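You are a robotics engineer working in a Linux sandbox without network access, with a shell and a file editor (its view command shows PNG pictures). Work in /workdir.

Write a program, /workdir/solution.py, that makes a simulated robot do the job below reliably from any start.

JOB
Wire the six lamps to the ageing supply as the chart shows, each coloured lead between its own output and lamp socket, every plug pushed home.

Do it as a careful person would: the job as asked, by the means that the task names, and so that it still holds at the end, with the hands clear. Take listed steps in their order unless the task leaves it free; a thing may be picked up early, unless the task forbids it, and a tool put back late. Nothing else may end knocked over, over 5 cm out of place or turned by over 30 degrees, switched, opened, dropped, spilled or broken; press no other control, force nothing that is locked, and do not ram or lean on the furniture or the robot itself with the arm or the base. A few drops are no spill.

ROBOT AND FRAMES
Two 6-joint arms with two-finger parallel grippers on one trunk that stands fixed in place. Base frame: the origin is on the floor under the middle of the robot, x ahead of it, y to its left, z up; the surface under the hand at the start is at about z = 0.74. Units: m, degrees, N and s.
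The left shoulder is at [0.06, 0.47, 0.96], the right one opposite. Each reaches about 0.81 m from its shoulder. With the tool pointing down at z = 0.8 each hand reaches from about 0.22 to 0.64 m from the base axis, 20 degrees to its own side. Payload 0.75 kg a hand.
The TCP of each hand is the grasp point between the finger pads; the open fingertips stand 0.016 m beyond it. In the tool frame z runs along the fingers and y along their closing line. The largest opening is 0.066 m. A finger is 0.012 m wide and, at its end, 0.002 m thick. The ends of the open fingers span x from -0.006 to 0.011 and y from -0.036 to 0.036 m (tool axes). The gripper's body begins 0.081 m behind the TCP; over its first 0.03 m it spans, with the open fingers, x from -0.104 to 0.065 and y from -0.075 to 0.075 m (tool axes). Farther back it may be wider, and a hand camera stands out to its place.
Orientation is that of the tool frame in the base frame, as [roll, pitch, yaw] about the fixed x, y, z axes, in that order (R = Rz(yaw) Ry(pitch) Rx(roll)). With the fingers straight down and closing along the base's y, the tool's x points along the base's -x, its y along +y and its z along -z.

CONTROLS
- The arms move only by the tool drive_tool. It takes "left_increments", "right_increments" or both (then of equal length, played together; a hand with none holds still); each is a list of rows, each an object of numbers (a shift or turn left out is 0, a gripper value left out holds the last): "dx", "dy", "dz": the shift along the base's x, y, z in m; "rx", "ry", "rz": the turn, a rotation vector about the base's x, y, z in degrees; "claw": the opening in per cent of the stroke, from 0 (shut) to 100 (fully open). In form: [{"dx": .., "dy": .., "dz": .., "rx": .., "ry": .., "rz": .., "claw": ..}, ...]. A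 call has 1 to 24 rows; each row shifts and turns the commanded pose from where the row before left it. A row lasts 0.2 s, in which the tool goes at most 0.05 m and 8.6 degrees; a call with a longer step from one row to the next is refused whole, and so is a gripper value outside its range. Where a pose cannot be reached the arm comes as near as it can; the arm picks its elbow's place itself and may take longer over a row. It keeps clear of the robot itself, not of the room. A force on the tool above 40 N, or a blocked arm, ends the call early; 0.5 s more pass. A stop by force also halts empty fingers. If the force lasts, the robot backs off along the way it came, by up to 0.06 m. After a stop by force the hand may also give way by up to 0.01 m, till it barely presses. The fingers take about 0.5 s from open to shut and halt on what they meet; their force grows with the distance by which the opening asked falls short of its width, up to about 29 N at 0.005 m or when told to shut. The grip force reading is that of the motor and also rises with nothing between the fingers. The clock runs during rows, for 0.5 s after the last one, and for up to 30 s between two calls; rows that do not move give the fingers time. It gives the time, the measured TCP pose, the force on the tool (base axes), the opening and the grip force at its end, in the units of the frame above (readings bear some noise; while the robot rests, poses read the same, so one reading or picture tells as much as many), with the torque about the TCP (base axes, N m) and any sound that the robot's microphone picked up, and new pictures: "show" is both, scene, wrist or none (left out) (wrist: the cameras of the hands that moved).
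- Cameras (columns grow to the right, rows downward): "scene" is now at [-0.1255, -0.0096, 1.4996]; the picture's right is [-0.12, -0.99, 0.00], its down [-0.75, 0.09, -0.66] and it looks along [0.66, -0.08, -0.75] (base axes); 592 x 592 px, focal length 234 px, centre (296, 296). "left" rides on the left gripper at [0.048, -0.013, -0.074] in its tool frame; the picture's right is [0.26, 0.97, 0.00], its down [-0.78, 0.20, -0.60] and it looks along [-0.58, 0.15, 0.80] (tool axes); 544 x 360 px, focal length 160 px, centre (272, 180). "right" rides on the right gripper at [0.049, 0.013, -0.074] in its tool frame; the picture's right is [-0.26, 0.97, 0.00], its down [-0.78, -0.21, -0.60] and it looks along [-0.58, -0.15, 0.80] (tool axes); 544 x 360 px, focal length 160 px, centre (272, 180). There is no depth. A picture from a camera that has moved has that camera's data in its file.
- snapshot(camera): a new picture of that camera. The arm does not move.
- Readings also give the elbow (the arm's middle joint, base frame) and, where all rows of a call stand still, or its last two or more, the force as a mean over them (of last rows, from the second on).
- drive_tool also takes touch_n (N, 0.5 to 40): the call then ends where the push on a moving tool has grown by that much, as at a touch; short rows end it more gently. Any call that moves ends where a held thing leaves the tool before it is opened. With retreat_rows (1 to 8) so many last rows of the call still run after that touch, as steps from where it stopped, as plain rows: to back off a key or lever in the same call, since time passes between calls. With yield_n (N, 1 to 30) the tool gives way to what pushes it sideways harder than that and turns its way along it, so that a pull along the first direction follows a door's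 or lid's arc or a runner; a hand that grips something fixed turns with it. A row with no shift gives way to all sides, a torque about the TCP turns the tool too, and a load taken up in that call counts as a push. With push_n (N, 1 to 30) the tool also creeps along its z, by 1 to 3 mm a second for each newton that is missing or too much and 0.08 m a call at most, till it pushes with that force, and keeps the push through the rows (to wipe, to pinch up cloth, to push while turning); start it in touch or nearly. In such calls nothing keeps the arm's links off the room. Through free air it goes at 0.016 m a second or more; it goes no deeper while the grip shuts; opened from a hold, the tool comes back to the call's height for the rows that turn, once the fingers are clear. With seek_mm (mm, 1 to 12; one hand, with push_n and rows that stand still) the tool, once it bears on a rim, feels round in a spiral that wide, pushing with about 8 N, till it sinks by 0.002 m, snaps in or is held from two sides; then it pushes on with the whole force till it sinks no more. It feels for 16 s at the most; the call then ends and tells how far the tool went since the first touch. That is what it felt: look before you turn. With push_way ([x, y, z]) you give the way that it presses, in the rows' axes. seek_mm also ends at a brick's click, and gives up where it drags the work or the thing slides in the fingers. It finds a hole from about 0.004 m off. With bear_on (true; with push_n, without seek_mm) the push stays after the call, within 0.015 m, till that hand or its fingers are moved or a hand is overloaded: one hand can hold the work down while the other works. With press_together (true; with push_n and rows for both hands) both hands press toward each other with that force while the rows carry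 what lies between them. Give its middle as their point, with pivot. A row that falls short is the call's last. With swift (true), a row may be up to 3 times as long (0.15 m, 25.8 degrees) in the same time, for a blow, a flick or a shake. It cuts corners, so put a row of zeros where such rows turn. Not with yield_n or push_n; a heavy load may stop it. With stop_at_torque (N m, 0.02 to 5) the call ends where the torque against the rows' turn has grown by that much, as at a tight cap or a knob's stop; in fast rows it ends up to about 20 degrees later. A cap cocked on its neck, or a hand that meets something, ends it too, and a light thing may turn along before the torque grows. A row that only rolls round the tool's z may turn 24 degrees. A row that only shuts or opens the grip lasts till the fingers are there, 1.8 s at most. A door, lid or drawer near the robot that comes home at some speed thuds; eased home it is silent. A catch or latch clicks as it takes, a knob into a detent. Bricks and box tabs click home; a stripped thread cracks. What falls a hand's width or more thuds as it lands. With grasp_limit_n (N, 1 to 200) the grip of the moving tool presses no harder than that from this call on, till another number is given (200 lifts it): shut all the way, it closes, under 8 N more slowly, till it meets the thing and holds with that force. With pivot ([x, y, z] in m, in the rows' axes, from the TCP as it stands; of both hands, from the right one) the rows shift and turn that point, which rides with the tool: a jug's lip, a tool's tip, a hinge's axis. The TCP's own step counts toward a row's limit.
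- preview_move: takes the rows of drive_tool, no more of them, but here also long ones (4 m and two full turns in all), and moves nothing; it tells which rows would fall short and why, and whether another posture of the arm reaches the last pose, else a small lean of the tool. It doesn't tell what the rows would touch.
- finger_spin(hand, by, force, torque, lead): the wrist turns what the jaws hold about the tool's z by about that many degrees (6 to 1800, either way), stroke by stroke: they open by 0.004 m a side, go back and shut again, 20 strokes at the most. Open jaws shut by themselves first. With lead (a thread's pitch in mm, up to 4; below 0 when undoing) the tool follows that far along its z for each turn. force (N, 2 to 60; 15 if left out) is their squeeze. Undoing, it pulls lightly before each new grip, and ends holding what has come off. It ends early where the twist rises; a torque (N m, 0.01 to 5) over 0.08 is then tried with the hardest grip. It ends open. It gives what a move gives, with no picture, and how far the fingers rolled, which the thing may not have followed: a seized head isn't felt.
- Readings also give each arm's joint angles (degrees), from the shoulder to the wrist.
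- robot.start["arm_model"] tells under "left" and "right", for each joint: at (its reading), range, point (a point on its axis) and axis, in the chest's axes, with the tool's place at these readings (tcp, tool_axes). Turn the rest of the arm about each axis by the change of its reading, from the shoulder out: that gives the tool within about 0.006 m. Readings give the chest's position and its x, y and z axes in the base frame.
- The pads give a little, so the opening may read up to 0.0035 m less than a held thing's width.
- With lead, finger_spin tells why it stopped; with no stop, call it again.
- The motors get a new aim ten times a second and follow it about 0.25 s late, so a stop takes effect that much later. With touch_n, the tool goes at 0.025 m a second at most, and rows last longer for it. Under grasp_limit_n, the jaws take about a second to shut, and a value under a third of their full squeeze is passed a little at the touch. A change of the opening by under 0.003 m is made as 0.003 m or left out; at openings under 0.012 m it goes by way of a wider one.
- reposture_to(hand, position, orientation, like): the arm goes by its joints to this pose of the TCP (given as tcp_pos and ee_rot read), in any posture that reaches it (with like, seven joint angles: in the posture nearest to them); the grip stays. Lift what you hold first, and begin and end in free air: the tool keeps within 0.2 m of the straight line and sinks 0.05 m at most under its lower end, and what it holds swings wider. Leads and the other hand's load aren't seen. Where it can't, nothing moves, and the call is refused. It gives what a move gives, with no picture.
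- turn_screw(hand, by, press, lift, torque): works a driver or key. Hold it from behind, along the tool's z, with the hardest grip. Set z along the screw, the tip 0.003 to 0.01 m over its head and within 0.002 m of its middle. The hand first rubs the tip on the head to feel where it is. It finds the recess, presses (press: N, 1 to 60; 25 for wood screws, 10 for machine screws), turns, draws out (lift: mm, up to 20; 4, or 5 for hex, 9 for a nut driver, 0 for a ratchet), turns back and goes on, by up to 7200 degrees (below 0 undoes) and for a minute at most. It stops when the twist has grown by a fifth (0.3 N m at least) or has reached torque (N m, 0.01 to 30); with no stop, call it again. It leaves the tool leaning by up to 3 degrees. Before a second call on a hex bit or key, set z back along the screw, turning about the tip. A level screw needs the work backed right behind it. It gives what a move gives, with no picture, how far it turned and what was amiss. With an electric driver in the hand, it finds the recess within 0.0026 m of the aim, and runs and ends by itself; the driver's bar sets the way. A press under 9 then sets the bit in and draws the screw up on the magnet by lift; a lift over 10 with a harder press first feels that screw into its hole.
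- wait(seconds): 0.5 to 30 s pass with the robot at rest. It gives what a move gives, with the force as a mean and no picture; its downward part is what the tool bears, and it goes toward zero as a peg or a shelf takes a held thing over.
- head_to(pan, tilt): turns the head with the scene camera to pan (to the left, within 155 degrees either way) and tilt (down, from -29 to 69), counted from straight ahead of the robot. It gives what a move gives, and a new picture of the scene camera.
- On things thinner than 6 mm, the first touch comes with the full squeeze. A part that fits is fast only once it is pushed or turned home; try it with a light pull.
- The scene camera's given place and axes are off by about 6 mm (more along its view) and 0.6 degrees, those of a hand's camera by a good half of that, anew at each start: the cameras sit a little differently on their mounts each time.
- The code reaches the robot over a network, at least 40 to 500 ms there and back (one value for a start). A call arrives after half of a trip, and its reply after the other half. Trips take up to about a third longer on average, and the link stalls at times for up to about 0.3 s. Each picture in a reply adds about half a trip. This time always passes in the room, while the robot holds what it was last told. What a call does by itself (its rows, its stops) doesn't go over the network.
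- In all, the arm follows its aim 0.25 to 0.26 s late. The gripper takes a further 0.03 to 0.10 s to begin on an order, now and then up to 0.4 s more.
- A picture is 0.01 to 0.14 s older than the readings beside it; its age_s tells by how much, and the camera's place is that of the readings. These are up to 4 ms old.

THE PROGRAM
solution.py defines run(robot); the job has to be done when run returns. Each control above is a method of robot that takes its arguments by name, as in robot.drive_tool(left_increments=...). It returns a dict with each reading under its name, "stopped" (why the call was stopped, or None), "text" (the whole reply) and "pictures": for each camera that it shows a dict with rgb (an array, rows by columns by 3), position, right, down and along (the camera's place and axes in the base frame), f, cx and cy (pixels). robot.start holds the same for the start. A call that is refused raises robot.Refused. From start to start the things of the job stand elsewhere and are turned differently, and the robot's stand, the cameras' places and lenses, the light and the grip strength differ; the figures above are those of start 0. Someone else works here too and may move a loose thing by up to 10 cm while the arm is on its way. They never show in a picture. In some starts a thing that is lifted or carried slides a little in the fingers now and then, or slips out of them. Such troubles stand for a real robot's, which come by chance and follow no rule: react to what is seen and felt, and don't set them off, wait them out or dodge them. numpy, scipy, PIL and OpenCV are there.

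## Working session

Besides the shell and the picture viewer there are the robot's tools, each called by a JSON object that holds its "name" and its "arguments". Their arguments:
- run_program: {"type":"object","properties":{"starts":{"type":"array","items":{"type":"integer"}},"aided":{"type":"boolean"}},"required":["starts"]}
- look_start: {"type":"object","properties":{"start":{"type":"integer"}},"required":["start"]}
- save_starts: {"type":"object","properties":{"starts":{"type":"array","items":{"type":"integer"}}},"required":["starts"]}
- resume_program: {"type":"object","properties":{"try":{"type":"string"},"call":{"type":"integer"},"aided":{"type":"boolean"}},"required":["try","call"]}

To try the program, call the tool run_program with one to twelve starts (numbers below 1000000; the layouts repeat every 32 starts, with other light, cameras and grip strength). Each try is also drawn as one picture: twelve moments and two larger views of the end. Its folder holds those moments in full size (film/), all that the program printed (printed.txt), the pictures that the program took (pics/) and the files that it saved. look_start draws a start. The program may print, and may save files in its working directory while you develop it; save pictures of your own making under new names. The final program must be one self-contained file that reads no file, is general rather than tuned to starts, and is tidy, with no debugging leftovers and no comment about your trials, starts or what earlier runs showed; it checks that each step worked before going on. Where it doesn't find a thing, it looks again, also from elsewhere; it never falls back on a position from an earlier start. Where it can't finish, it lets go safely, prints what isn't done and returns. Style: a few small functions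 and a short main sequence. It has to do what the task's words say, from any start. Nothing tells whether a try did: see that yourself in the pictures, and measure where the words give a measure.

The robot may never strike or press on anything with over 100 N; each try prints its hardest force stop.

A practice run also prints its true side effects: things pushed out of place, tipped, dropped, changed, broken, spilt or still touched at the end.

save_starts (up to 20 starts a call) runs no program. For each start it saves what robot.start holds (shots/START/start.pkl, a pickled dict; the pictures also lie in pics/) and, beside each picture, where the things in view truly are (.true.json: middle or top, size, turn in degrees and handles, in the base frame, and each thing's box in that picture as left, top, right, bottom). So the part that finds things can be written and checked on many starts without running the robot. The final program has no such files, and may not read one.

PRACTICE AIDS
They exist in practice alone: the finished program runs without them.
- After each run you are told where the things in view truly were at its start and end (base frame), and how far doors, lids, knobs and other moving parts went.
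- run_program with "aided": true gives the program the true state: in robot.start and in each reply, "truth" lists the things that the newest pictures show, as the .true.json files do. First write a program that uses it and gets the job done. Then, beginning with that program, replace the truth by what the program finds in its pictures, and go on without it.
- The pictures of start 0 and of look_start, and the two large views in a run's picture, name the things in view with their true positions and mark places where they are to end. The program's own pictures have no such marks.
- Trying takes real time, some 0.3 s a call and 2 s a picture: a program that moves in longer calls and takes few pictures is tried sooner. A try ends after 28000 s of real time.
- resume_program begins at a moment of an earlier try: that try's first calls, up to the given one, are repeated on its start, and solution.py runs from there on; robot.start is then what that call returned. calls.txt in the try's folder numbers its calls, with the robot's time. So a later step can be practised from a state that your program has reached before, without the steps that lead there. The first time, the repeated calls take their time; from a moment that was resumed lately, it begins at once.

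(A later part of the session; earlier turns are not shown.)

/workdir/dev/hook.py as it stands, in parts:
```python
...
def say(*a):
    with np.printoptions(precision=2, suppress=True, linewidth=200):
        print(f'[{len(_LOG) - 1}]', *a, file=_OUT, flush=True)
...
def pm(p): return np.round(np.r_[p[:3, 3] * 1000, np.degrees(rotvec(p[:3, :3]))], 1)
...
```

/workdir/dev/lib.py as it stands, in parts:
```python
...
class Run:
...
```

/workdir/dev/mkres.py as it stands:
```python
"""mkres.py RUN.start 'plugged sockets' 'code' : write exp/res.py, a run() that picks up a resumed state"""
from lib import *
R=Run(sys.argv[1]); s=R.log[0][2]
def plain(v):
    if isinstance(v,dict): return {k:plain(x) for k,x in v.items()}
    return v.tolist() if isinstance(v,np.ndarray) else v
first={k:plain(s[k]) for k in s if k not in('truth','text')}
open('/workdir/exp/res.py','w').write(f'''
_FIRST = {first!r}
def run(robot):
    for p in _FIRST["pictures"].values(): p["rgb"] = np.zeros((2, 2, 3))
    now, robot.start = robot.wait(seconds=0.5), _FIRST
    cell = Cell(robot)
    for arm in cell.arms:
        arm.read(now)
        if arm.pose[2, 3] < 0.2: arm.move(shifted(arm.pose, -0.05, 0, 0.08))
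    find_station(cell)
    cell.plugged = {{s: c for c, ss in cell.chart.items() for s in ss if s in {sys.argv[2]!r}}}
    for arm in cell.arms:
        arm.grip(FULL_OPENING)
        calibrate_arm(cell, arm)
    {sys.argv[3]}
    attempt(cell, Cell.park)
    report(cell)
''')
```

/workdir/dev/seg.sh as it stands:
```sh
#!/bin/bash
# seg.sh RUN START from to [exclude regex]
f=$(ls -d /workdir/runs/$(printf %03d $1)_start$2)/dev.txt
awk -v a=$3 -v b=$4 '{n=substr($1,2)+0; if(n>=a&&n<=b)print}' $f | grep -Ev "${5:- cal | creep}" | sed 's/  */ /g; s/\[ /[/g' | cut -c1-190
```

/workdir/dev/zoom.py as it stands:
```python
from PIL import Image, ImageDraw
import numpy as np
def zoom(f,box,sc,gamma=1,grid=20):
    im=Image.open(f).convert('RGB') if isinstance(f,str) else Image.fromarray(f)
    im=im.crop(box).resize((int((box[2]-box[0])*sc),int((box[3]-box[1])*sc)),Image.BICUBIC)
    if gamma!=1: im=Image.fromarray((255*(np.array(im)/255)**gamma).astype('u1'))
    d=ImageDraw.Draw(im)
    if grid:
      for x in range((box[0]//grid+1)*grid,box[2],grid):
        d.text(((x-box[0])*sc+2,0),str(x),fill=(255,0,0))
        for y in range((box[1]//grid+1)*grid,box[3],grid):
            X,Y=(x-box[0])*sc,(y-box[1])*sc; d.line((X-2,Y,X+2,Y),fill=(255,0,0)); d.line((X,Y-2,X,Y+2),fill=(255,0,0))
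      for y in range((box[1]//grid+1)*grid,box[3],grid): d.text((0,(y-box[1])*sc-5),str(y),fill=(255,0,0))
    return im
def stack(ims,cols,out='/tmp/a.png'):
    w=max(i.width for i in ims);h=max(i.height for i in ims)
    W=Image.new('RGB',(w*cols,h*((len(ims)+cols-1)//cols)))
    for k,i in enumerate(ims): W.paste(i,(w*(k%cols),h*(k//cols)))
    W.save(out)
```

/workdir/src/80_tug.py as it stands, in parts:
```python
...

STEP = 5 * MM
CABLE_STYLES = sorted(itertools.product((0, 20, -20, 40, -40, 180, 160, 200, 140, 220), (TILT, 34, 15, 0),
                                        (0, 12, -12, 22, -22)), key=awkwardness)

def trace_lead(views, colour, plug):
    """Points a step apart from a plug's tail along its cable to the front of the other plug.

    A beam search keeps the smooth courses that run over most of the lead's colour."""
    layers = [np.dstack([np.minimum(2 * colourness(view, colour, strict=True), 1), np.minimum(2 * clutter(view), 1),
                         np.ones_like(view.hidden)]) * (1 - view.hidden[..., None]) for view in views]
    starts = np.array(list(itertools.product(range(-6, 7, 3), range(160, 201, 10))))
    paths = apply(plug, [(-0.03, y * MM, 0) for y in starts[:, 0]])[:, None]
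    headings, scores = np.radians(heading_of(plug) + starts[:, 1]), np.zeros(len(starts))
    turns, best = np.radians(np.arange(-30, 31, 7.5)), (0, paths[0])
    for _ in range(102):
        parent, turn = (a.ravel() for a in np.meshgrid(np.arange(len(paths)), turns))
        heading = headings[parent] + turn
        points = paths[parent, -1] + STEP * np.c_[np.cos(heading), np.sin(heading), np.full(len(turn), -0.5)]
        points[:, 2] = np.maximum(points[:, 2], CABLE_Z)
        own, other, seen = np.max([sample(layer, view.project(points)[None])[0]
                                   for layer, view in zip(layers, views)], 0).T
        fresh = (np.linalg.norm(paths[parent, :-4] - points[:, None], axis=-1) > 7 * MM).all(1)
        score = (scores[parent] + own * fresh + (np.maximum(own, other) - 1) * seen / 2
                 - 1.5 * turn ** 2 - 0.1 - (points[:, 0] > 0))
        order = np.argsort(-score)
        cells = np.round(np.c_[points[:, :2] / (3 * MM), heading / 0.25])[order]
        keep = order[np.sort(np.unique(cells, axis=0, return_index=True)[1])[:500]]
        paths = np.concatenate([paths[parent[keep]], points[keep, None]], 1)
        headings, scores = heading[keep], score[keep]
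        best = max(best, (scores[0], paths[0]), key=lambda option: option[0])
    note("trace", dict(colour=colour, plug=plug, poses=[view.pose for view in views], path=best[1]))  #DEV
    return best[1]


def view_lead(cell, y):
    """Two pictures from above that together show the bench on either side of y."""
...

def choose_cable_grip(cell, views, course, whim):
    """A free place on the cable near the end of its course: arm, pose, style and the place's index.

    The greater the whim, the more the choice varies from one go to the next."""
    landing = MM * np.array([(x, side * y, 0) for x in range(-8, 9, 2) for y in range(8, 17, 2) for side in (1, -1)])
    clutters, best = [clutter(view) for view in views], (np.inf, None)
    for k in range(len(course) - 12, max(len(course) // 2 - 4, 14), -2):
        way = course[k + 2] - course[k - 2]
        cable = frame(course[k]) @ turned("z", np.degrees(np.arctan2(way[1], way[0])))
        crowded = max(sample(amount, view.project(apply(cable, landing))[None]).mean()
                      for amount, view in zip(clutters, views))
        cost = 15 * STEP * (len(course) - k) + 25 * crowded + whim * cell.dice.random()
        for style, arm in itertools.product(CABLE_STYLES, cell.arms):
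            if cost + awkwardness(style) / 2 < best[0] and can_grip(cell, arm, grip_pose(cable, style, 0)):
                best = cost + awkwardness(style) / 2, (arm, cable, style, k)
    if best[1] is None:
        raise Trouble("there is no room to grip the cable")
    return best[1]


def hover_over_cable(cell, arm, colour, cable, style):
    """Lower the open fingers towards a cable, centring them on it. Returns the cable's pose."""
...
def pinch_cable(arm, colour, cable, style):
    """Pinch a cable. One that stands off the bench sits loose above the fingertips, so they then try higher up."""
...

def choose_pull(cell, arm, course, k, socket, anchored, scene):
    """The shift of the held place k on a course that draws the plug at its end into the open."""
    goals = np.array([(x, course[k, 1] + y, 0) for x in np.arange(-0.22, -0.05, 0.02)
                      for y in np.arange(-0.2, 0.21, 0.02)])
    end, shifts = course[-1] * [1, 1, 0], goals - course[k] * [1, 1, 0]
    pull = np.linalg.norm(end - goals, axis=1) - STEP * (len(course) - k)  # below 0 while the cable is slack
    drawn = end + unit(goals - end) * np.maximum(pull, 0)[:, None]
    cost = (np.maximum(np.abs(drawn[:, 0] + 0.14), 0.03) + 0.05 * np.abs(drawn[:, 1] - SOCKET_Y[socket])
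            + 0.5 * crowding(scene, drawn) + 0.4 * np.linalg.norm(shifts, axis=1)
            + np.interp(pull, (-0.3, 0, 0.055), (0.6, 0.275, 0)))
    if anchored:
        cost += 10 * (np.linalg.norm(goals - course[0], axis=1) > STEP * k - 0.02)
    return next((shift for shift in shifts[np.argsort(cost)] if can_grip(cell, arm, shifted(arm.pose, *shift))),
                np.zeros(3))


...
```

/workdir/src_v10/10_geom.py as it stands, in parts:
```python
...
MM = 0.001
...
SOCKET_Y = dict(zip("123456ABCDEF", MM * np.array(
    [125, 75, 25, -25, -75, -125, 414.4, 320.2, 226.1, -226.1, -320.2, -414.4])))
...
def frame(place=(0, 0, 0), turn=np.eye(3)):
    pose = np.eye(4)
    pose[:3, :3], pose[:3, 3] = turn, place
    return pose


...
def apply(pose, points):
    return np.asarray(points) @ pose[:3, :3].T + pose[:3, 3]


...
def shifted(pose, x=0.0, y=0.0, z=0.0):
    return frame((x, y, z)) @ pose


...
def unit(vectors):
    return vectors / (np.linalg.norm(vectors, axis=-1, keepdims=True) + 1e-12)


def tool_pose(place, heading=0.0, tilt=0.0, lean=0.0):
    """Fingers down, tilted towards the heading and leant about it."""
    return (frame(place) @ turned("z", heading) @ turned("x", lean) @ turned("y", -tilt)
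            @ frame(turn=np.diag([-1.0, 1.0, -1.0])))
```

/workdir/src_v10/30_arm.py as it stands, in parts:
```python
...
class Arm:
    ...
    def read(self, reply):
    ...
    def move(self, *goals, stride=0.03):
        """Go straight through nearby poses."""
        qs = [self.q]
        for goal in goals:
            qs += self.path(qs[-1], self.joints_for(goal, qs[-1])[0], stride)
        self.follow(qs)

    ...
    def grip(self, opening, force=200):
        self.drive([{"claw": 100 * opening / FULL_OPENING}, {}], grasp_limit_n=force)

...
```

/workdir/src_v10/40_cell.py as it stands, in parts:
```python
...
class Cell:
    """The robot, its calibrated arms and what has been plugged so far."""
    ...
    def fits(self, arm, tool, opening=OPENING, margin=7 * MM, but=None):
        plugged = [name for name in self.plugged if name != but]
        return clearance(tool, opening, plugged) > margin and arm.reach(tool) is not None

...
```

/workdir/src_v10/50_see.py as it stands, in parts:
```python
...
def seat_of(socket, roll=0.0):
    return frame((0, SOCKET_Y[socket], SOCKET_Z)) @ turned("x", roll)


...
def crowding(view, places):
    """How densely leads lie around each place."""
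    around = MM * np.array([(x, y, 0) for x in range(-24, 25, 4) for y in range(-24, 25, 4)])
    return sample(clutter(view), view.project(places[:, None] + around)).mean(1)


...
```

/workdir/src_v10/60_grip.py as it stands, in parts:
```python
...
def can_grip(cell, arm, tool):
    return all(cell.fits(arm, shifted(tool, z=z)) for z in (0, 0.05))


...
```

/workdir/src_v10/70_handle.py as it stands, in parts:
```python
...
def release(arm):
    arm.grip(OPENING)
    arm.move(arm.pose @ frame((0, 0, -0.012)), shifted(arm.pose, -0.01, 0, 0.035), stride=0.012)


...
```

```bash
cd /workdir && grep "tug \|=====\|TROUBLE" runs/031_start224/dev.txt | sed 's/  */ /g' | cut -c1-170 | head -60; echo; grep "tug \|=====\|TROUBLE" runs/031_start238/dev.txt | sed 's/  */ /g' | cut -c1-170 | head -70
```

```text
[26] ===== yellow A 1 0
[47] ===== yellow A 2 0
[87] ===== red B 1 0
[108] ===== red B 2 0
[146] ===== orange E 1 0
[185] ===== orange 6 2 0
[225] ===== blue C 1 0
[263] ===== blue 4 2 0
[303] ===== yellow 2 3 0
[307] TROUBLE no yellow plug lies there
[312] ===== yellow 2 4 1
[317] tug left [-222.1 129.1 2.5 0. 0. 161.9] (0, 27, 0) 80 92 [-275.44 142.25 2.5 ]
[332] tug by [82.11 80. 0. ]
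[334] TROUBLE stopped in row 8 (left hand): the held thing left the tool; the commanded pose is now the measured one
[339] ===== yellow 2 5 2
[344] tug left [-217.7 338.5 2.5 -0. -0. -153.1] (0, 27, 0) 41 55 [-279.58 328.03 2.5 ]
[365] tug by [ 97.69 -20. 0. ]
[371] ===== yellow 2 6 0
[376] tug left [-196.6 358.3 2.5 -0. -0. -155. ] (0, 27, 0) 36 54 [-277.82 335.42 2.5 ]
[394] tug by [ 76.62 120. 0. ]
[400] ===== yellow 2 7 0
[408] ===== yellow 2 8 1
[413] tug left [-221.2 399.5 2.5 -0. -0. -170. ] (0, 27, 0) 41 53 [-275.67 401.04 2.5 ]
[434] tug by [ 81.15 -40. 0. ]
[440] ===== red 1 3 0
[481] ===== green D 1 0
[521] ===== green 3 2 0
[559] ===== white F 1 0
[581] ===== white F 2 0
[622] ===== white 5 3 0
[662] ===== yellow 2 9 0
[667] tug left [-184.9 395.5 2.5 -0. -0. -152.5] (0, 27, 0) 33 53 [-277.44 381.6 2.5 ]
[685] tug by [104.88 120. 0. ]
[691] ===== yellow 2 10 0
[696] tug left [-224.5 417.8 2.5 -0. -0. -175. ] (0, 15, 0) 42 54 [-278.93 421.45 2.5 ]
[717] tug by [124.47 -40. 0. ]
[723] ===== yellow 2 11 0
[728] tug left [-224.8 388.6 2.5 -0. -0. -176.9] (0, 27, 0) 44 56 [-278.3 393.97 2.5 ]
[749] tug by [104.77 -40. 0. ]
[755] ===== yellow 2 12 0
[760] tug left [-226.9 382.5 2.5 -0. -0. -167.5] (0, 27, 0) 46 58 [-279.82 387.84 2.5 ]
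[781] tug by [ 86.9 -40. 0. ]
[787] ===== yellow 2 13 0
[792] tug left [-208.5 371.6 2.5 -0. -0. -161.9] (0, 27, 0) 44 60 [-279.97 376.59 2.5 ]
[813] tug by [ 88.46 -40. 0. ]
[819] ===== yellow 2 14 0
[827] ===== yellow 2 15 1
[832] tug left [-225.6 369.2 2.5 -0. -0. -170. ] (0, 27, 0) 47 59 [-279.46 370.01 2.5 ]
[853] tug by [ 85.61 -40. 0. ]
[859] ===== yellow 2 16 0
[864] tug left [-213.6 367.4 2.5 -0. -0. -167.5] (0, 27, 0) 45 59 [-277.03 368.26 2.5 ]
[885] tug by [ 93.59 -40. 0. ]
[891] ===== yellow 2 17 0
[896] tug left [-205.2 372.5 2.5 -0. -0. -158.1] (0, 27, 0) 43 59 [-278.94 368. 2.5 ]
[917] tug by [ 85.21 120. 0. ]
[923] ===== yellow 2 18 0
[928] tug left [-233.2 418.6 2.5 0. 0. 176.9] (0, 27, -12) 48 60 [-279.75 443.53 2.5 ]
[949] tug by [ 93.24 -60. 0. ]
[956] ===== yellow 2 19 0
[961] tug left [-215.9 394.9 2.5 -0. -0. -170. ] (0, 27, 0) 42 56 [-279.73 395.27 2.5 ]

[26] ===== red B 1 0
[47] ===== red B 2 0
[86] ===== white F 1 0
[108] ===== white F 2 0
[148] ===== white 5 3 0
[188] ===== orange E 1 0
[210] ===== orange E 2 0
[249] ===== orange 6 3 0
[289] ===== blue C 1 0
[327] ===== blue 4 2 0
[330] TROUBLE no blue plug lies there
[334] ===== blue 4 3 1
[339] tug left [-167.5 232.6 2.5 0. 0. 60.6] (0, 27, 0) 76 100 [-93.23 306.8 2.5 ]
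[354] tug by [ -12.46 -120. 0. ]
[360] ===== blue 4 4 0
[400] ===== yellow A 1 0
[409] TROUBLE a cable lies over the yellow plug
[413] ===== yellow A 2 1
[422] TROUBLE a cable lies over the yellow plug
[426] ===== yellow A 3 2
[431] tug left [-95.9 249.9 2.5 0. 0. 77.5] (0, 27, 0) 94 106 [-79.03 302.01 6.5 ]
[446] tug by [-44.08 160. 0. ]
[452] ===== yellow A 4 0
[492] ===== yellow 2 5 0
[532] ===== red 1 3 0
[537] tug left [-219.1 330.7 2.5 -0. -0. -175. ] (0, 27, 0) 38 50 [-272.64 334.82 2.5 ]
[555] tug by [ 79.08 -60. 0. ]
[562] ===== red 1 4 0
[567] tug left [-213.1 291.2 2.5 -0. -0. -175. ] (0, 27, 0) 38 50 [-267.91 286.43 2.5 ]
[585] tug by [ 73.12 -40. 0. ]
[592] ===== red 1 5 0
[597] tug left [-215.6 278.8 2.5 -0. -0. -171.3] (0, 27, 0) 39 51 [-270.36 273.97 2.5 ]
[615] tug by [ 75.57 -40. 0. ]
[622] ===== red 1 6 0
[627] tug left [-207.9 272.6 2.5 -0. -0. -167.5] (0, 27, 0) 38 52 [-272.02 263.07 2.5 ]
[648] tug by [ 67.86 -40. 0. ]
[655] ===== red 1 7 0
[663] ===== red 1 8 1
[668] tug left [-207.6 271.9 2.5 -0. -0. -170. ] (0, 27, 0) 38 52 [-271.57 260.59 2.5 ]
[686] tug by [ 67.56 -40. 0. ]
[693] ===== green D 1 0
[734] ===== green 3 2 0
[775] ===== red 1 9 0
[780] tug left [-186.9 272.2 2.5 -0. -0. -170.6] (0, 27, 0) 35 53 [-270.52 257.89 2.5 ]
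[795] tug by [ 26.89 100. 0. ]
[801] ===== red 1 10 0
[806] tug left [-201.2 334.8 2.5 0. 0. 177.5] (0, 27, 0) 35 51 [-275.6 343.31 2.5 ]
[825] tug by [ 61.24 -60. 0. ]
[832] ===== red 1 11 0
[837] tug left [-214. 302.8 2.5 -0. -0. -175. ] (0, 27, 0) 38 50 [-268.86 301.32 2.5 ]
[855] tug by [ 74. -40. 0.]
[862] ===== red 1 12 0
[867] tug left [-215.8 289.7 2.5 -0. -0. -172.5] (0, 27, 0) 39 51 [-270.31 282.56 2.5 ]
[888] tug by [ 75.78 -40. 0. ]
[895] ===== red 1 13 0
[899] TROUBLE no red plug lies there
[904] ===== red 1 14 1
[912] ===== red 1 15 2
[916] TROUBLE no red plug lies there
[921] ===== red 1 16 3
[926] tug left [-196.6 289.8 2.5 -0. -0. -178.1] (0, 27, 0) 35 51 [-270.48 278.73 2.5 ]
[947] tug by [ 76.63 -40. 0. ]
[954] ===== red 1 17 0
[959] tug left [-217.8 283.7 2.5 -0. -0. -169.4] (0, 27, 0) 40 52 [-271.92 274.43 2.5 ]
[980] tug by [ 77.83 -40. 0. ]
[987] ===== red 1 18 0
[992] tug left [-196.1 281.8 2.5 -0. -0. -176.9] (0, 27, 0) 37 53 [-269.83 268.84 2.5 ]
[1013] tug by [ 76.11 -40. 0. ]
[1020] ===== red 1 19 0
[1025] tug left [-186.4 282.9 2.5 0. 0. 179.4] (0, 27, 0) 35 53 [-270.23 270.38 2.5 ]
```

```bash
cd /workdir/dev && python3 scm.py 2 31.224:26,87,146,303,312,339,371,662
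```

```text
(no output)
```

View /tmp/a.png

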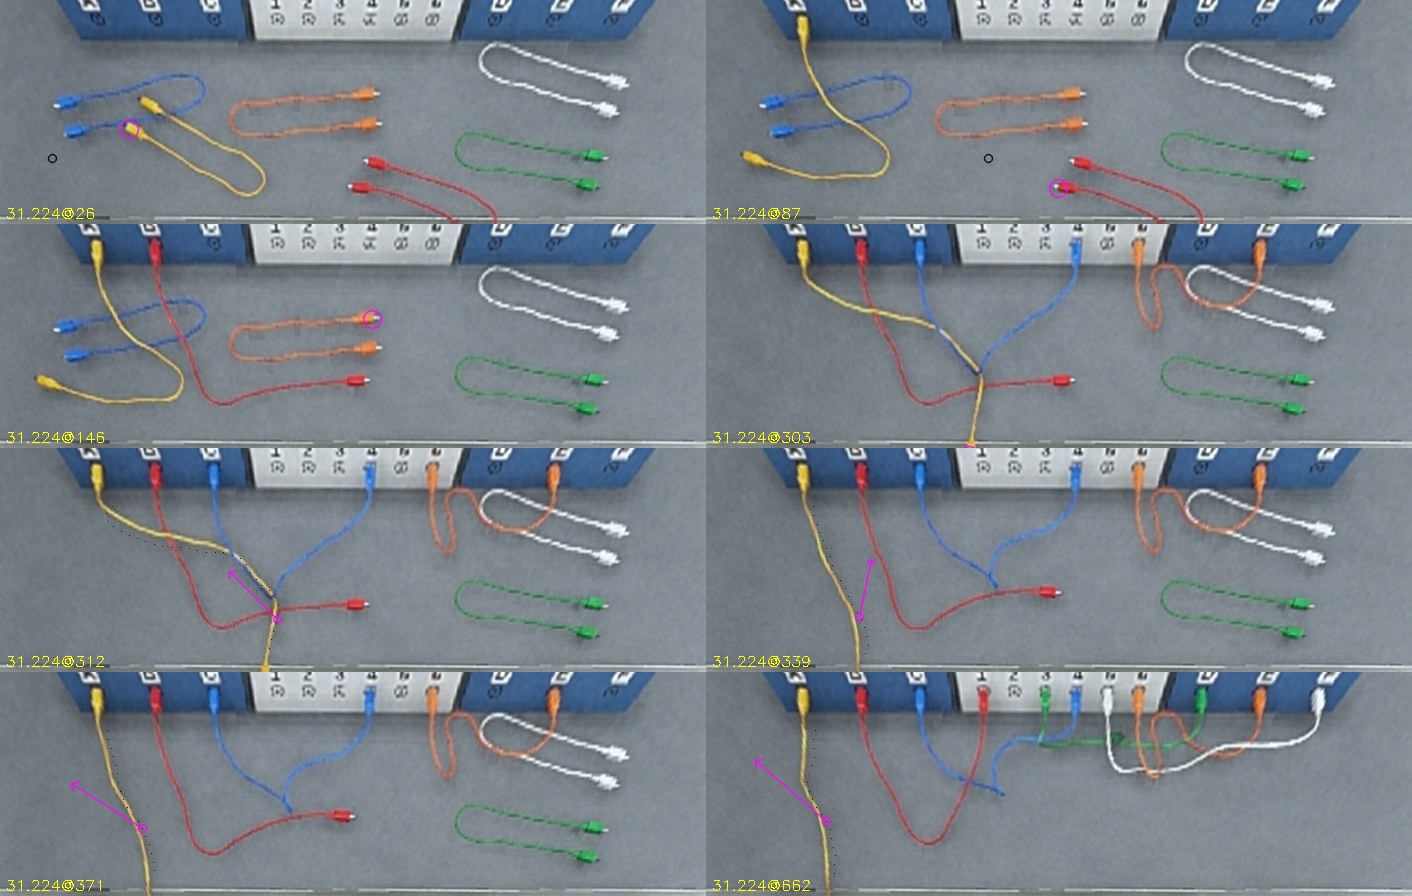

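```bash
cd /workdir && python3 - <<'EOF'
p='src/80_tug.py'
s=open(p).read()
s=s.replace('''STEP = 5 * MM
''','''STEP = 5 * MM
LEAD_STEPS = 101
''')
s=s.replace("for _ in range(102):","for _ in range(LEAD_STEPS + 1):")
s=s.replace("for k in range(len(course) - 12, max(len(course) // 2 - 4, 14), -2):","for k in range(len(course) - 12, max(2 * len(course) // 5 - 4, 14), -2):")
a=s.index('def choose_pull'); 
s=s[:a]+'''def choose_pull(cell, arm, course, k, socket, anchored, scene, heights=(0,)):
    """The shift of the held place k on a course that draws the plug at its end into the open, and where to."""
    goals = np.array(list(itertools.product(np.arange(-0.22, -0.05, 0.02), np.arange(-0.2, 0.21, 0.02), heights)))
    goals[:, 1] += course[k, 1]
    end, shifts = course[-1] * [1, 1, 0], goals - course[k] * [1, 1, 0]
    span = np.sqrt(np.maximum((STEP * (len(course) - k)) ** 2 - goals[:, 2] ** 2, 0))
    pull = np.linalg.norm((goals - end)[:, :2], axis=1) - span  # below 0 while the cable is slack
    drawn = end + unit((goals - end) * [1, 1, 0]) * np.maximum(pull, 0)[:, None]
    cost = (np.maximum(np.abs(drawn[:, 0] + 0.14), 0.03) + 0.05 * np.abs(drawn[:, 1] - SOCKET_Y[socket])
            + 0.5 * crowding(scene, drawn) + 0.4 * np.linalg.norm(shifts, axis=1)
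            + np.interp(pull, (-0.3, 0, 0.055), (0.6, 0.275, 0)))
    if anchored:
        cost += 10 * (np.linalg.norm(goals - course[0], axis=1) > STEP * k - 0.02)
    return next(((shifts[n], drawn[n]) for n in np.argsort(cost) if can_grip(cell, arm, shifted(arm.pose, *shifts[n]))),
                (np.zeros(3), end))


def tug(cell, colour, plug, socket, scene):
    """Draw a plug that cannot be gripped into the open by its cable. It need not show if the other is plugged.

    One that hangs far over the bench's edge is hoisted first, as the plugged end allows no long pull."""
    anchor = cell.anchor(colour)
    known = seat_of(anchor) if anchor else plug
    views = view_lead(cell, np.mean([apply(pose, (-0.1, 0, 0))[1] for pose in (known, plug) if pose is not None]))
    course = trace_lead(views, colour, known)
    hanging = anchor and course[-1, 0] < -0.255 and len(course) < 0.8 * LEAD_STEPS
    if hanging:
        course = np.vstack([course, course[-1] - np.outer(np.arange(1, LEAD_STEPS - len(course)), (STEP, 0, 0))])
    elif not anchor:
        course = np.vstack([course[::-1], apply(plug, [(-k * STEP, 0, 0) for k in range(5, -1, -1)])])
    arm, cable, style, k = choose_cable_grip(cell, views, course, 0.4 if hanging else cell.goes[colour] / 3)
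    say("tug", arm.name, pm(cable), style, k, len(course), course[-1] * 1000)  #DEV
    pinch_cable(arm, colour, hover_over_cable(cell, arm, colour, cable, style), style)
    start, lifts = arm.pose, []
    if hanging:
        top, course[-1] = choose_pull(cell, arm, course, k, socket, True, scene, np.arange(0.06, 0.29, 0.01))
        lifts = [shifted(start, *top)]
        say("EVENT hoist", top * 1000, course[-1] * 1000)  #DEV
    shift, _ = choose_pull(cell, arm, course, k, socket, bool(anchor), scene)
    say("tug by", shift * 1000)  #DEV
    arm.grip(0, force=2.5)  # the cable slides rather than unplug anything
    say("clutch", arm.opening)  #DEV
    rise = max(0.036 - start[2, 3], 0)
    arm.move(shifted(start, *(0.015 * unit(shift))[:2], rise), *lifts, shifted(start, *shift[:2], rise),
             shifted(start, *shift[:2], 0.028 - start[2, 3]), stride=0.02)
    say("tugged", arm.opening)  #DEV
    release(arm)
'''
open(p,'w').write(s)
EOF
cd dev && python3 mkres.py 31.224 13456ABCDEF "wire(cell)" && cd .. && ./build.sh exp/res.py && sed -n 655,668p runs/031_start224/calls.txt | cut -c1-150
```

```text
655 762.8 s drive_tool
656 763.6 s drive_tool
657 764.8 s drive_tool
658 767.2 s drive_tool
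659 768.8 s drive_tool
660 768.8 s snapshot
661 772.6 s drive_tool
662 772.7 s snapshot
663 774.4 s drive_tool
664 776.0 s drive_tool
665 776.0 s snapshot
666 777.5 s drive_tool
667 777.5 s snapshot
668 783.9 s drive_tool
```

{"name": "resume_program", "arguments": {"try": "031_start224", "call": 661, "aided": true}}

```text
start 224: the program ran to its end; ended at 774 s after 2 calls; force stops 0; side effects: none; picture: runs/032_start224/film.png
truly, at the start (base frame, m): red lead middle [0.268, -0.199, 0.743]; red plug middle [0.288, -0.057, 0.746], turned -13.0 degrees; red plug middle [0.33, -0.083, 0.746], turned -44.0 degrees; yellow lead middle [0.34, 0.19, 0.743]; yellow plug middle [0.385, 0.321, 0.746], turned -155.0 degrees; yellow plug middle [0.429, 0.297, 0.746], turned 76.0 degrees; green lead middle [0.342, -0.32, 0.743]; green plug middle [0.292, -0.447, 0.746], turned -101.0 degrees; green plug middle [0.34, -0.46, 0.746], turned 36.0 degrees; blue lead middle [0.438, 0.298, 0.743]; blue plug middle [0.381, 0.424, 0.746], turned -21.0 degrees; blue plug middle [0.429, 0.437, 0.746], turned -138.0 degrees; white lead middle [0.483, -0.359, 0.743]; white plug middle [0.417, -0.481, 0.746], turned -128.0 degrees; white plug middle [0.464, -0.496, 0.746], turned -86.0 degrees; orange lead middle [0.41, 0.059, 0.743]
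truly, at the end (base frame, m): red lead middle [0.404, 0.172, 0.759]; red plug middle [0.531, 0.27, 0.78], turned -55.0 degrees; red plug middle [0.531, 0.075, 0.78], turned -88.0 degrees; yellow lead middle [0.316, 0.352, 0.73]; yellow plug middle [0.215, 0.346, 0.561], turned -53.0 degrees; yellow plug middle [0.531, 0.364, 0.78], turned 89.0 degrees; green lead middle [0.477, -0.138, 0.764]; green plug middle [0.531, -0.276, 0.78], turned -94.0 degrees; green plug middle [0.531, -0.025, 0.78], turned 87.0 degrees; blue lead middle [0.444, 0.06, 0.766]; blue plug middle [0.53, -0.074, 0.78], turned -91.0 degrees; blue plug middle [0.531, 0.176, 0.78], turned 44.0 degrees; white lead middle [0.457, -0.281, 0.764]; white plug middle [0.531, -0.125, 0.78], turned -11.0 degrees; white plug middle [0.53, -0.464, 0.781], turned -79.0 degrees; orange lead middle [0.48, -0.251, 0.755]
Traceback (most recent call last):
  File "solution.py", line 1758, in run
    _run(spy); spy.snapshot(camera="scene")
    ~~~~^^^^^
  File "solution.py", line 1710, in run
    find_station(cell)
    ~~~~~~~~~~~~^^^^^^
  File "solution.py", line 842, in find_station
    arm.move(tool_pose((0.36, arm.side * 0.5, 0.26)))
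    ~~~~~~~~^^^^^^^^^^^^^^^^^^^^^^^^^^^^^^^^^^^^^^^^^
  File "solution.py", line 708, in move
    self.follow(qs)
    ~~~~~~~~~~~^^^^
  File "solution.py", line 699, in follow
    note("follow", (self.name, start, self.lag, qs[-1], lag, self.q, len(rows)))  #DEV
    ~~~~^^^^^^^^^^^^^^^^^^^^^^^^^^^^^^^^^^^^^^^^^^^^^^^^^^^^^^^^^^^^^^^^^^^^^^^^
  File "solution.py", line 1753, in note
    _NOTES.append((kind, _COUNT['last'], a[0]))
                         ~~~~~~^^^^^^^^
KeyError: 'last'
```

```bash
cd /workdir && grep -rn "_COUNT\['last'\]" --include=*.py . | grep -v solution.py | grep -v runs/ | head; cat build.sh
```

```text
./dev/hook.py:16:            p['index'] = (c, _COUNT[c]); _COUNT['last'] = p['index']
./dev/hook.py:33:        say('cal', arm.name, _COUNT['last'][1], shows.sum(), found.sum(), good, g[:3] * 1000, np.degrees(g[3:]))
./dev/hook.py:34:        _NOTES.append((kind, _COUNT['last'], dict(pose=view.pose, expected=expected, shows=shows, found=found, tool=arm.pose, q=arm.q, mount=arm.mount, opening=arm.opening)))
./dev/hook.py:36:        _NOTES.append((kind, _COUNT['last'], a[0]))
#!/bin/bash
# usage: build.sh [experiment file]  (dev build with logging)
cd /workdir; cat src/*.py $1 dev/hook.py > solution.py; python3 -c "import ast;ast.parse(open('solution.py').read())"
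```

```bash
cd /workdir && sed -i "s/_NOTES.append((kind, _COUNT\['last'\], a\[0\]))/_NOTES.append((kind, _COUNT.get('last'), a[0]))/" dev/hook.py && ./build.sh exp/res.py
```

```text
(no output)
```

{"name": "resume_program", "arguments": {"try": "031_start224", "call": 661, "aided": true}}

```text
start 224: the program ran to its end; ended at 3824 s after 1502 calls; force stops 0; side effects: none; picture: runs/033_start224/film.png
truly, at the start (base frame, m): red lead middle [0.268, -0.199, 0.743]; red plug middle [0.288, -0.057, 0.746], turned -13.0 degrees; red plug middle [0.33, -0.083, 0.746], turned -44.0 degrees; yellow lead middle [0.34, 0.19, 0.743]; yellow plug middle [0.385, 0.321, 0.746], turned -155.0 degrees; yellow plug middle [0.429, 0.297, 0.746], turned 76.0 degrees; green lead middle [0.342, -0.32, 0.743]; green plug middle [0.292, -0.447, 0.746], turned -101.0 degrees; green plug middle [0.34, -0.46, 0.746], turned 36.0 degrees; blue lead middle [0.438, 0.298, 0.743]; blue plug middle [0.381, 0.424, 0.746], turned -21.0 degrees; blue plug middle [0.429, 0.437, 0.746], turned -138.0 degrees; white lead middle [0.483, -0.359, 0.743]; white plug middle [0.417, -0.481, 0.746], turned -128.0 degrees; white plug middle [0.464, -0.496, 0.746], turned -86.0 degrees; orange lead middle [0.41, 0.059, 0.743]
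truly, at the end (base frame, m): red lead middle [0.404, 0.172, 0.759]; red plug middle [0.531, 0.27, 0.78], turned -55.0 degrees; yellow lead middle [0.316, 0.352, 0.73]; yellow plug middle [0.531, 0.364, 0.78], turned 89.0 degrees; green lead middle [0.477, -0.138, 0.764]; green plug middle [0.531, -0.276, 0.78], turned -94.0 degrees; green plug middle [0.531, -0.025, 0.78], turned 87.0 degrees; blue lead middle [0.444, 0.06, 0.766]; blue plug middle [0.53, -0.074, 0.78], turned -91.0 degrees; blue plug middle [0.531, 0.176, 0.78], turned 44.0 degrees; white lead middle [0.457, -0.281, 0.764]; white plug middle [0.531, -0.125, 0.78], turned -11.0 degrees; white plug middle [0.53, -0.464, 0.781], turned -79.0 degrees; orange lead middle [0.48, -0.251, 0.755]; orange plug middle [0.531, -0.175, 0.78], turned -149.0 degrees; orange plug middle [0.531, -0.37, 0.78], turned -118.0 degrees
the yellow cable is not there
Retrying: the yellow cable is not there
Retrying: the yellow cable is not there
Retrying: the yellow cable is not there
Retrying: the yellow cable is not there
Retrying: the yellow cable is not there
Retrying: the yellow cable is not there
Retrying: the yellow cable is not there
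Retrying: the yellow cable is not there
Retrying: the yellow cable is not there
Retrying: the yellow cable is not there
Retrying: the yellow cable is not there
Retrying: the yellow cable is not there
Retrying: the yellow cable is not there
Retrying: the yellow cable is not there
Retrying: the yellow cable is not there
Retrying: the yellow cable is not there
Retrying: the yellow cable is not there
Retrying: the yellow cable is not there
Retrying: the yellow cable is not there
Retrying: the yellow cable is not there
Retrying: the yellow cable is not there
Retrying: the yellow cable is not there
Retrying: the yellow cable is not there
Retrying: the yellow cable is not there
Retrying: the yellow cable is not there
Retrying: the yellow cable is not there
Retrying: the yellow cable is not there
Retrying: the yellow cable is not there
Retrying: the yellow cable is not there
Retrying: the yellow cable is not there
Retrying: the yellow cable is not there
Retrying: the yellow cable is not there
Retrying: the yellow cable is not there
Retrying: the yellow cable is not there
Retrying: the yellow cable is not there
Retrying: the yellow cable is not there
Retrying: the yellow cable is not there
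Retrying: the yellow cable is not there
Retrying: the yellow cable is not there
Retrying: the yellow cable is not there
Retrying: the yellow cable is not there
Retrying: the yellow cable is not there
Retrying: the yellow cable is not there
Retrying: the yellow cable is not there
Retrying: the yellow cable is not there
Retrying: the yellow cable is not there
Not done: socket 1, its plug was not seen to be home.
Not done: socket 2, it has no plug.
Not done: socket 3, its plug was not seen to be home.
Not done: socket 4, its plug was not seen to be home.
Not done: socket 5, its plug was not seen to be home.
Not done: socket 6, its plug was not seen to be home.
Not done: socket A, its plug was not seen to be home.
Not done: socket B, its plug was not seen to be home.
Not done: socket C, its plug was not seen to be home.
Not done: socket D, its plug was not seen to be home.
Not done: socket E, its plug was not seen to be home.
Not done: socket F, its plug was not seen to be home.
```

```bash
cd /workdir && sh dev/seg.sh 33 224 20 80 | head -50
```

```text
[28] found yellow 0.52[-25 430 0] 0.47[-169 403 7] 0.44[-293 392 -180] 0.44[-242 388 -165]
[28] ===== yellow 2 1 0
[32] tug left [-328.8 380.4 2.5 0. 0. 180. ] (0, 27, 0) 62 100 [-513.79 380.42 2.5 ]
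[35] cable -8 0.015969696281846156
[35] TROUBLE the yellow cable is not there
[40] found yellow 0.49[-29 430 0] 0.47[-173 401 7] 0.43[-248 386 -165] 0.42[-124 432 30]
[40] ===== yellow 2 2 1
[45] tug left [-328.1 380.8 2.5 0. 0. 180. ] (0, 27, 0) 62 100 [-513.06 380.83 2.5 ]
[48] cable -3 0.01189015521621437
[48] TROUBLE the yellow cable is not there
[53] found yellow 0.49[-25 430 0] 0.47[-295 392 -180] 0.47[-161 409 15] 0.44[-199 394 0]
[53] ===== yellow 2 3 2
[58] tug left [-336.6 380. 2.5 0. 0. 180. ] (0, 27, 0) 64 100 [-511.61 379.96 2.5 ]
[61] cable -24 0.0
[61] TROUBLE the yellow cable is not there
[66] found yellow 0.50[-27 430 0] 0.48[-167 403 7] 0.44[-260 386 -165] 0.42[-295 392 -180]
[66] ===== yellow 2 4 3
[71] tug left [-316.4 379.5 2.5 0. 0. 180. ] (0, 27, 0) 60 100 [-511.4 379.47 2.5 ]
[74] cable -3 0.009996486886998744
[74] TROUBLE the yellow cable is not there
[79] found yellow 0.50[-27 430 0] 0.48[-175 401 7] 0.43[-268 384 -165] 0.42[-295 392 -180]
[79] ===== yellow 2 5 4
```

```bash
cd /workdir && python3 - <<'EOF'
p='src/80_tug.py'
s=open(p).read()
s=s.replace('''def choose_cable_grip(cell, views, course, whim):
    """A free place on the cable near the end of its course: arm, pose, style and the place's index.
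''','''def choose_cable_grip(cell, views, course, last, whim):
    """A free place on a cable's course, at best the last one allowed: arm, pose, style and the place's index.
''')
s=s.replace("for k in range(len(course) - 12, max(2 * len(course) // 5 - 4, 14), -2):","for k in range(last, max(last // 2 + 2, 14), -2):")
s=s.replace('''    if hanging:
        course = np.vstack([course, course[-1] - np.outer(np.arange(1, LEAD_STEPS - len(course)), (STEP, 0, 0))])
    elif not anchor:
        course = np.vstack([course[::-1], apply(plug, [(-k * STEP, 0, 0) for k in range(5, -1, -1)])])
    arm, cable, style, k = choose_cable_grip(cell, views, course, 0.4 if hanging else cell.goes[colour] / 3)
''','''    if not anchor:
        course = np.vstack([course[::-1], apply(plug, [(-k * STEP, 0, 0) for k in range(5, -1, -1)])])
    spare, whim = (4, 0.4) if hanging else (12, cell.goes[colour] / 3)
    arm, cable, style, k = choose_cable_grip(cell, views, course, len(course) - spare, whim)
''')
s=s.replace('''    if hanging:
        top, course[-1]''','''    if hanging:
        course = np.vstack([course, course[-1] - np.outer(np.arange(1, LEAD_STEPS - len(course)), (STEP, 0, 0))])
        top, course[-1]''')
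open(p,'w').write(s)
EOF
cd dev && python3 mkres.py 31.224 13456ABCDEF "[attempt(cell, advance) for _ in range(5) if len(cell.plugged) < 12]" && cd .. && ./build.sh exp/res.py
```

```text
(no output)
```

{"name": "resume_program", "arguments": {"try": "031_start224", "call": 661, "aided": true}}

```text
start 224: the program ran to its end; ended at 914 s after 101 calls; force stops 0; side effects: none; picture: runs/034_start224/film.png
truly, at the start (base frame, m): red lead middle [0.268, -0.199, 0.743]; red plug middle [0.288, -0.057, 0.746], turned -13.0 degrees; red plug middle [0.33, -0.083, 0.746], turned -44.0 degrees; yellow lead middle [0.34, 0.19, 0.743]; yellow plug middle [0.385, 0.321, 0.746], turned -155.0 degrees; yellow plug middle [0.429, 0.297, 0.746], turned 76.0 degrees; green lead middle [0.342, -0.32, 0.743]; green plug middle [0.292, -0.447, 0.746], turned -101.0 degrees; green plug middle [0.34, -0.46, 0.746], turned 36.0 degrees; blue lead middle [0.438, 0.298, 0.743]; blue plug middle [0.381, 0.424, 0.746], turned -21.0 degrees; blue plug middle [0.429, 0.437, 0.746], turned -138.0 degrees; white lead middle [0.483, -0.359, 0.743]; white plug middle [0.417, -0.481, 0.746], turned -128.0 degrees; white plug middle [0.464, -0.496, 0.746], turned -86.0 degrees; orange lead middle [0.41, 0.059, 0.743]
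truly, at the end (base frame, m): red lead middle [0.404, 0.172, 0.758]; red plug middle [0.531, 0.27, 0.78], turned -44.0 degrees; red plug middle [0.531, 0.075, 0.78], turned -82.0 degrees; yellow lead middle [0.451, 0.195, 0.773]; yellow plug middle [0.531, 0.025, 0.78], turned 37.0 degrees; yellow plug middle [0.53, 0.364, 0.78], turned 102.0 degrees; green lead middle [0.478, -0.138, 0.764]; green plug middle [0.531, -0.276, 0.78], turned -94.0 degrees; green plug middle [0.531, -0.025, 0.78], turned 87.0 degrees; blue lead middle [0.445, 0.059, 0.763]; blue plug middle [0.53, -0.074, 0.78], turned -91.0 degrees; blue plug middle [0.531, 0.176, 0.78], turned 48.0 degrees; white lead middle [0.457, -0.281, 0.764]; white plug middle [0.531, -0.125, 0.78], turned -11.0 degrees; white plug middle [0.53, -0.464, 0.781], turned -79.0 degrees; orange lead middle [0.48, -0.251, 0.755]
Not done: socket 1, its plug was not seen to be home.
Not done: socket 3, its plug was not seen to be home.
Not done: socket 4, its plug was not seen to be home.
Not done: socket 5, its plug was not seen to be home.
Not done: socket 6, its plug was not seen to be home.
Not done: socket A, its plug was not seen to be home.
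Not done: socket B, its plug was not seen to be home.
Not done: socket C, its plug was not seen to be home.
Not done: socket D, its plug was not seen to be home.
Not done: socket E, its plug was not seen to be home.
Not done: socket F, its plug was not seen to be home.
```

```bash
cd /workdir && sh dev/seg.sh 34 224 20 300 " cal | creep|push |held" | head -70
```

```text
[28] found yellow 0.51[-25 430 0] 0.47[-169 403 7] 0.44[-295 392 -180] 0.43[-242 388 -165]
[28] ===== yellow 2 1 0
[32] tug left [-257. 379. 2.5 -0. -0. -175.6] (0, 27, 0) 48 54 [-280.39 384.12 2.5 ]
[35] cable -2 0.8568403816582248
[37] cable 1 0.7883578406090807
[46] sunk [-2.11 0.81 0.09] [8.3 -1.9 0.8]
[47] closed [-2.11 0.81 0.09] 0.0 [5.5 -1.6 -0.6]
[50] higher 0.0006
[53] higher 0.0016
[53] EVENT hoist [157.04 -60. 210. ] [-251.4 343.04 0. ]
[53] tug by [137.04 -140. 0. ]
[54] clutch 0.0032
[56] tugged 0.0033
[61] found yellow 1.09[-268 385 157] 0.52[-107 236 -60] 0.52[-52 315 90] 0.50[-55 249 -97]
[61] ===== yellow 2 2 0
[61] pick left (0, 27, -10) True [-268. 385. 6.5 0. 0. 157.5]
[65] sight 0.93[-267.9 385.6 5.8 -1.7 1.5 154.7]
[65] cover 0.0
[67] sight 0.92[-268.4 385.6 4.4 1.4 0.4 154.6]
[67] cover 0.0
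[67] high False
[72] sunk [-0.28 0.09 -0.48] [-5. 3.4 4.4]
[73] closed [-0.28 0.09 -0.48] 0.012 [-5.8 2.7 4.3]
[96] pushed 12 [-0.2 74.7 39.5 0.3 -0.2 -0.1] [-10.1 10.3 2.5] snap
[99] seated 2 [-0.6 0.1 -0.2 93.3 0.4 -0.1] 0.94
```

```bash
cd /workdir/dev && cat lib.py | head -60; cat > t60.py <<'EOF'
from lib import *
R=Run('31.224'); s=R.log[0][2]
class Rb: start=s
for p in s['pictures'].values(): p['rgb']=np.zeros((2,2,3))
cell=Cell(Rb)
for ox in (0.53,0.48):
  st=frame((ox+0.013,-0.05,0.74))
  for arm in cell.arms: arm.base=np.linalg.inv(st)
  arm=cell.arms[0]
  for tilt in (27,15,0,-15):
    print(ox,tilt,[(x,max([round(z,2) for z in np.arange(.05,.36,.01) if cell.fits(arm,tool_pose((x,.40,z),-175,tilt))],default=None)) for x in (-0.06,-0.1,-0.14)])
EOF
python3 t60.py
```

```text
import sys, glob, pickle, numpy as np
from PIL import Image
sys.path.insert(0,'/workdir/dev')
from zoom import zoom, stack
np.set_printoptions(precision=2,suppress=True,linewidth=180)
exec(''.join(open(f).read() for f in sorted(glob.glob('/workdir/src/*.py'))))
def note(*a): pass
def say(*a): pass
def pm(p): return np.round(np.r_[p[:3, 3] * 1000, np.degrees(rotvec(p[:3, :3]))], 1)
class Run:
    def __init__(s,n):
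        n,_,st=str(n).partition('.')
        s.dir=glob.glob(f'/workdir/runs/{int(n):03d}_start{st or "*"}')[0]
        s.log,s.notes=pickle.load(open(s.dir+'/log.pkl','rb'))
        s.files={c:sorted(glob.glob(f'{s.dir}/pics/*_{c}.png'),key=lambda f:int(f.split('/')[-1].split('_')[0])) for c in ('left','right','scene')}
        s.pics={p['index']:p for _,_,r in s.log for p in r['pictures'].values()}
        s.call={p['index']:i for i,(_,_,r) in enumerate(s.log) for p in r['pictures'].values()}
    def pic(s,ix):
        p=dict(s.pics[ix]); p['rgb']=np.array(Image.open(s.files[ix[0]][ix[1]]).convert('RGB')); return p
    def view(s,ix,pose=None): return View(s.pic(ix),pose)
def dots(view,pix,ok=None,sc=3,box=None,flip=True,rad=1.3,gamma=1):
    rgb=(255*(view.rgb/255)**gamma).astype('u1')
    im=cv2.resize(rgb,None,fx=sc,fy=sc,interpolation=cv2.INTER_CUBIC)
    ok=np.ones(len(pix),bool) if ok is None else ok
    for (u,v),o in zip(pix,ok):
        if abs(u)<1e4 and abs(v)<1e4: cv2.circle(im,(int(u*sc*16-8),int(v*sc*16-8)),int(rad*16),(0,255,0) if o else (255,0,255),-1,cv2.LINE_AA,4)
    im=Image.fromarray(im)
    if box: im=im.crop([int(b*sc) for b in box])
    return im.rotate(180) if flip else im
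class FakeRobot:
    def __init__(s,R):
        s.start=dict(R.log[0][2]); s.start['pictures']={c:R.pic((c,0)) for c in R.log[0][2]['pictures']}
def joint_moves(R,name):
    """per drive call: index, q before, commanded dq, actual dq"""
    a=Arm(FakeRobot(R),name,R.log[0][2]); out=[]
    for i,(n,kw,r) in enumerate(R.log[1:],1):
        q0=a.q.copy()
        if name+'_tcp_pos' in r: a.read(r)
        rows=kw.get(name+'_increments')
        if rows:
            p=a.chain(q0)[0]; q=q0
            for w in rows:
                st=np.array([w.get(k,0) for k in ROW_KEYS],float); st[3:]=np.radians(st[3:]); p=nudged(p,st); q=a.solve(p,q)[0]
            out.append((i,np.degrees(q0),np.degrees(q-q0),np.degrees(a.q-q0),len(rows)))
    return out
0.53 27 [(-0.06, np.float64(0.27)), (-0.1, np.float64(0.3)), (-0.14, np.float64(0.33))]
0.53 15 [(-0.06, np.float64(0.34)), (-0.1, np.float64(0.35)), (-0.14, np.float64(0.35))]
0.53 0 [(-0.06, np.float64(0.35)), (-0.1, np.float64(0.35)), (-0.14, np.float64(0.35))]
0.53 -15 [(-0.06, np.float64(0.35)), (-0.1, np.float64(0.35)), (-0.14, np.float64(0.35))]
0.48 27 [(-0.06, np.float64(0.31)), (-0.1, np.float64(0.34)), (-0.14, np.float64(0.35))]
0.48 15 [(-0.06, np.float64(0.35)), (-0.1, np.float64(0.35)), (-0.14, np.float64(0.35))]
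0.48 0 [(-0.06, np.float64(0.35)), (-0.1, np.float64(0.35)), (-0.14, np.float64(0.35))]
0.48 -15 [(-0.06, np.float64(0.35)), (-0.1, np.float64(0.35)), (-0.14, np.float64(0.35))]
```

```bash
cd /workdir && python3 - <<'EOF'
p='src/80_tug.py'
s=open(p).read()
s=s.replace('''    cost = (np.maximum(np.abs(drawn[:, 0] + 0.14), 0.03) + 0.05 * np.abs(drawn[:, 1] - SOCKET_Y[socket])
            + 0.5 * crowding(scene, drawn) + 0.4 * np.linalg.norm(shifts, axis=1)
            + np.interp(pull, (-0.3, 0, 0.055), (0.6, 0.275, 0)))
''','''    cost = (np.interp(drawn[:, 0], (-0.6, -0.2, -0.17, -0.11, 0), (1.26, 0.06, 0.03, 0.03, 0.14))
            + 0.05 * np.abs(drawn[:, 1] - SOCKET_Y[socket]) + 0.5 * crowding(scene, drawn)
            + 0.4 * np.linalg.norm(shifts, axis=1) + np.interp(pull, (-0.3, 0, 0.055), (0.6, 0.275, 0)))
''')
open(p,'w').write(s)
EOF
cd dev && python3 mkres.py 31.238 23456ABCDEF "[attempt(cell, advance) for _ in range(6) if len(cell.plugged) < 12]" && cd .. && ./build.sh exp/res.py; sed -n 772,777p runs/031_start238/calls.txt
```

```text
772 1262.1 s drive_tool
773 1262.5 s snapshot
774 1267.5 s drive_tool
775 1267.9 s snapshot
776 1270.5 s drive_tool
777 1272.5 s drive_tool
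```

{"name": "resume_program", "arguments": {"try": "031_start238", "call": 774, "aided": true}}

```text
start 238: the program ran to its end; ended at 1435 s after 97 calls; force stops 0; side effects: none; picture: runs/035_start238/film.png
truly, at the start (base frame, m): red lead middle [0.25, -0.167, 0.743]; red plug middle [0.215, -0.033, 0.746], turned -110.0 degrees; red plug middle [0.265, -0.029, 0.746], turned -59.0 degrees; yellow lead middle [0.375, 0.279, 0.743]; yellow plug middle [0.391, 0.417, 0.746], turned 102.0 degrees; yellow plug middle [0.439, 0.402, 0.746], turned 169.0 degrees; green lead middle [0.33, -0.361, 0.743]; green plug middle [0.344, -0.499, 0.746], turned -94.0 degrees; green plug middle [0.392, -0.485, 0.746], turned -52.0 degrees; blue lead middle [0.349, 0.17, 0.744]; blue plug middle [0.385, 0.304, 0.746], turned -119.0 degrees; blue plug middle [0.43, 0.282, 0.746], turned 162.0 degrees; white lead middle [0.441, -0.209, 0.743]; white plug middle [0.372, -0.325, 0.746], turned -133.0 degrees; white plug middle [0.417, -0.347, 0.746], turned -117.0 degrees; orange lead middle [0.454, 0.126, 0.743]
truly, at the end (base frame, m): red lead middle [0.376, 0.227, 0.762]; red plug middle [0.481, 0.125, 0.78], turned 91.0 degrees; red plug middle [0.479, 0.319, 0.779], turned -51.0 degrees; yellow lead middle [0.39, 0.234, 0.758]; yellow plug middle [0.48, 0.413, 0.78], turned 89.0 degrees; yellow plug middle [0.481, 0.075, 0.78], turned -31.0 degrees; green lead middle [0.381, -0.1, 0.77]; green plug middle [0.481, 0.025, 0.78], turned -91.0 degrees; green plug middle [0.481, -0.226, 0.78], turned -107.0 degrees; blue lead middle [0.439, 0.064, 0.759]; blue plug middle [0.481, -0.025, 0.78], turned -81.0 degrees; blue plug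 middle [0.481, 0.226, 0.78], turned -31.0 degrees; white lead middle [0.408, -0.241, 0.762]; white plug middle [0.481, -0.075, 0.78], turned 60.0 degrees; white plug middle [0.481, -0.414, 0.78], turned 84.0 degrees; orange lead middle [0.401, -0.19, 0.758]
Not done: socket 2, its plug was not seen to be home.
Not done: socket 3, its plug was not seen to be home.
Not done: socket 4, its plug was not seen to be home.
Not done: socket 5, its plug was not seen to be home.
Not done: socket 6, its plug was not seen to be home.
Not done: socket A, its plug was not seen to be home.
Not done: socket B, its plug was not seen to be home.
Not done: socket C, its plug was not seen to be home.
Not done: socket D, its plug was not seen to be home.
Not done: socket E, its plug was not seen to be home.
Not done: socket F, its plug was not seen to be home.
```

```bash
cd /workdir && sh dev/seg.sh 35 238 20 300 " cal | creep|push |held" | head -70
```

```text
[28] found red 0.58[-27 333 7] 0.57[-270 264 -165] 0.51[-116 320 30] 0.51[-178 280 -142]
[28] ===== red 1 1 0
[32] tug left [-255. 259.1 2.5 -0. -0. -170.6] (0, 27, 0) 48 52 [-269.89 257.1 2.5 ]
[35] cable -6 0.8245481926305266
[37] cable 4 0.7251760235404059
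[46] sunk [-1.62 1.31 -0.59] [-0.4 1.6 3.9]
[47] closed [-1.62 1.31 -0.59] 0.0 [0.7 -0.7 3.7]
[50] higher 0.0014
[50] EVENT hoist [175.02 100. 240. ] [-177.3 335.98 0. ]
[50] tug by [115.02 -120. 0. ]
[51] clutch 0.0026
[53] tugged 0.0029
[58] found red 1.10[-75 353 37] 0.50[-58 321 -157] 0.49[-100 283 90] 0.46[-113 183 -105]
[58] ===== red 1 2 0
[58] pick left (0, 27, 0) True [-75.7 353.9 6.5 0. 0. 37.5]
[61] sight 0.94[-76.1 352.2 6.1 0.9 -1.4 34.8]
[61] cover 0.0
[63] sight 0.84[-76.1 352.3 6.2 3.3 -0. 34.8]
[63] cover 0.02
[63] high False
[68] sunk [1.62 -2.64 -1.37] [-5.1 3.9 12. ]
[69] closed [1.62 -2.64 -1.37] 0.0122 [-0.3 1.4 9.3]
[92] pushed 12 [-0.1 124.3 39.9 -0.3 -0.9 -1. ] [-9.2 8. 2.9] snap
[95] seated 1 [-0.2 0.1 -0.1 4.2 0.2 0.5] 0.96
```

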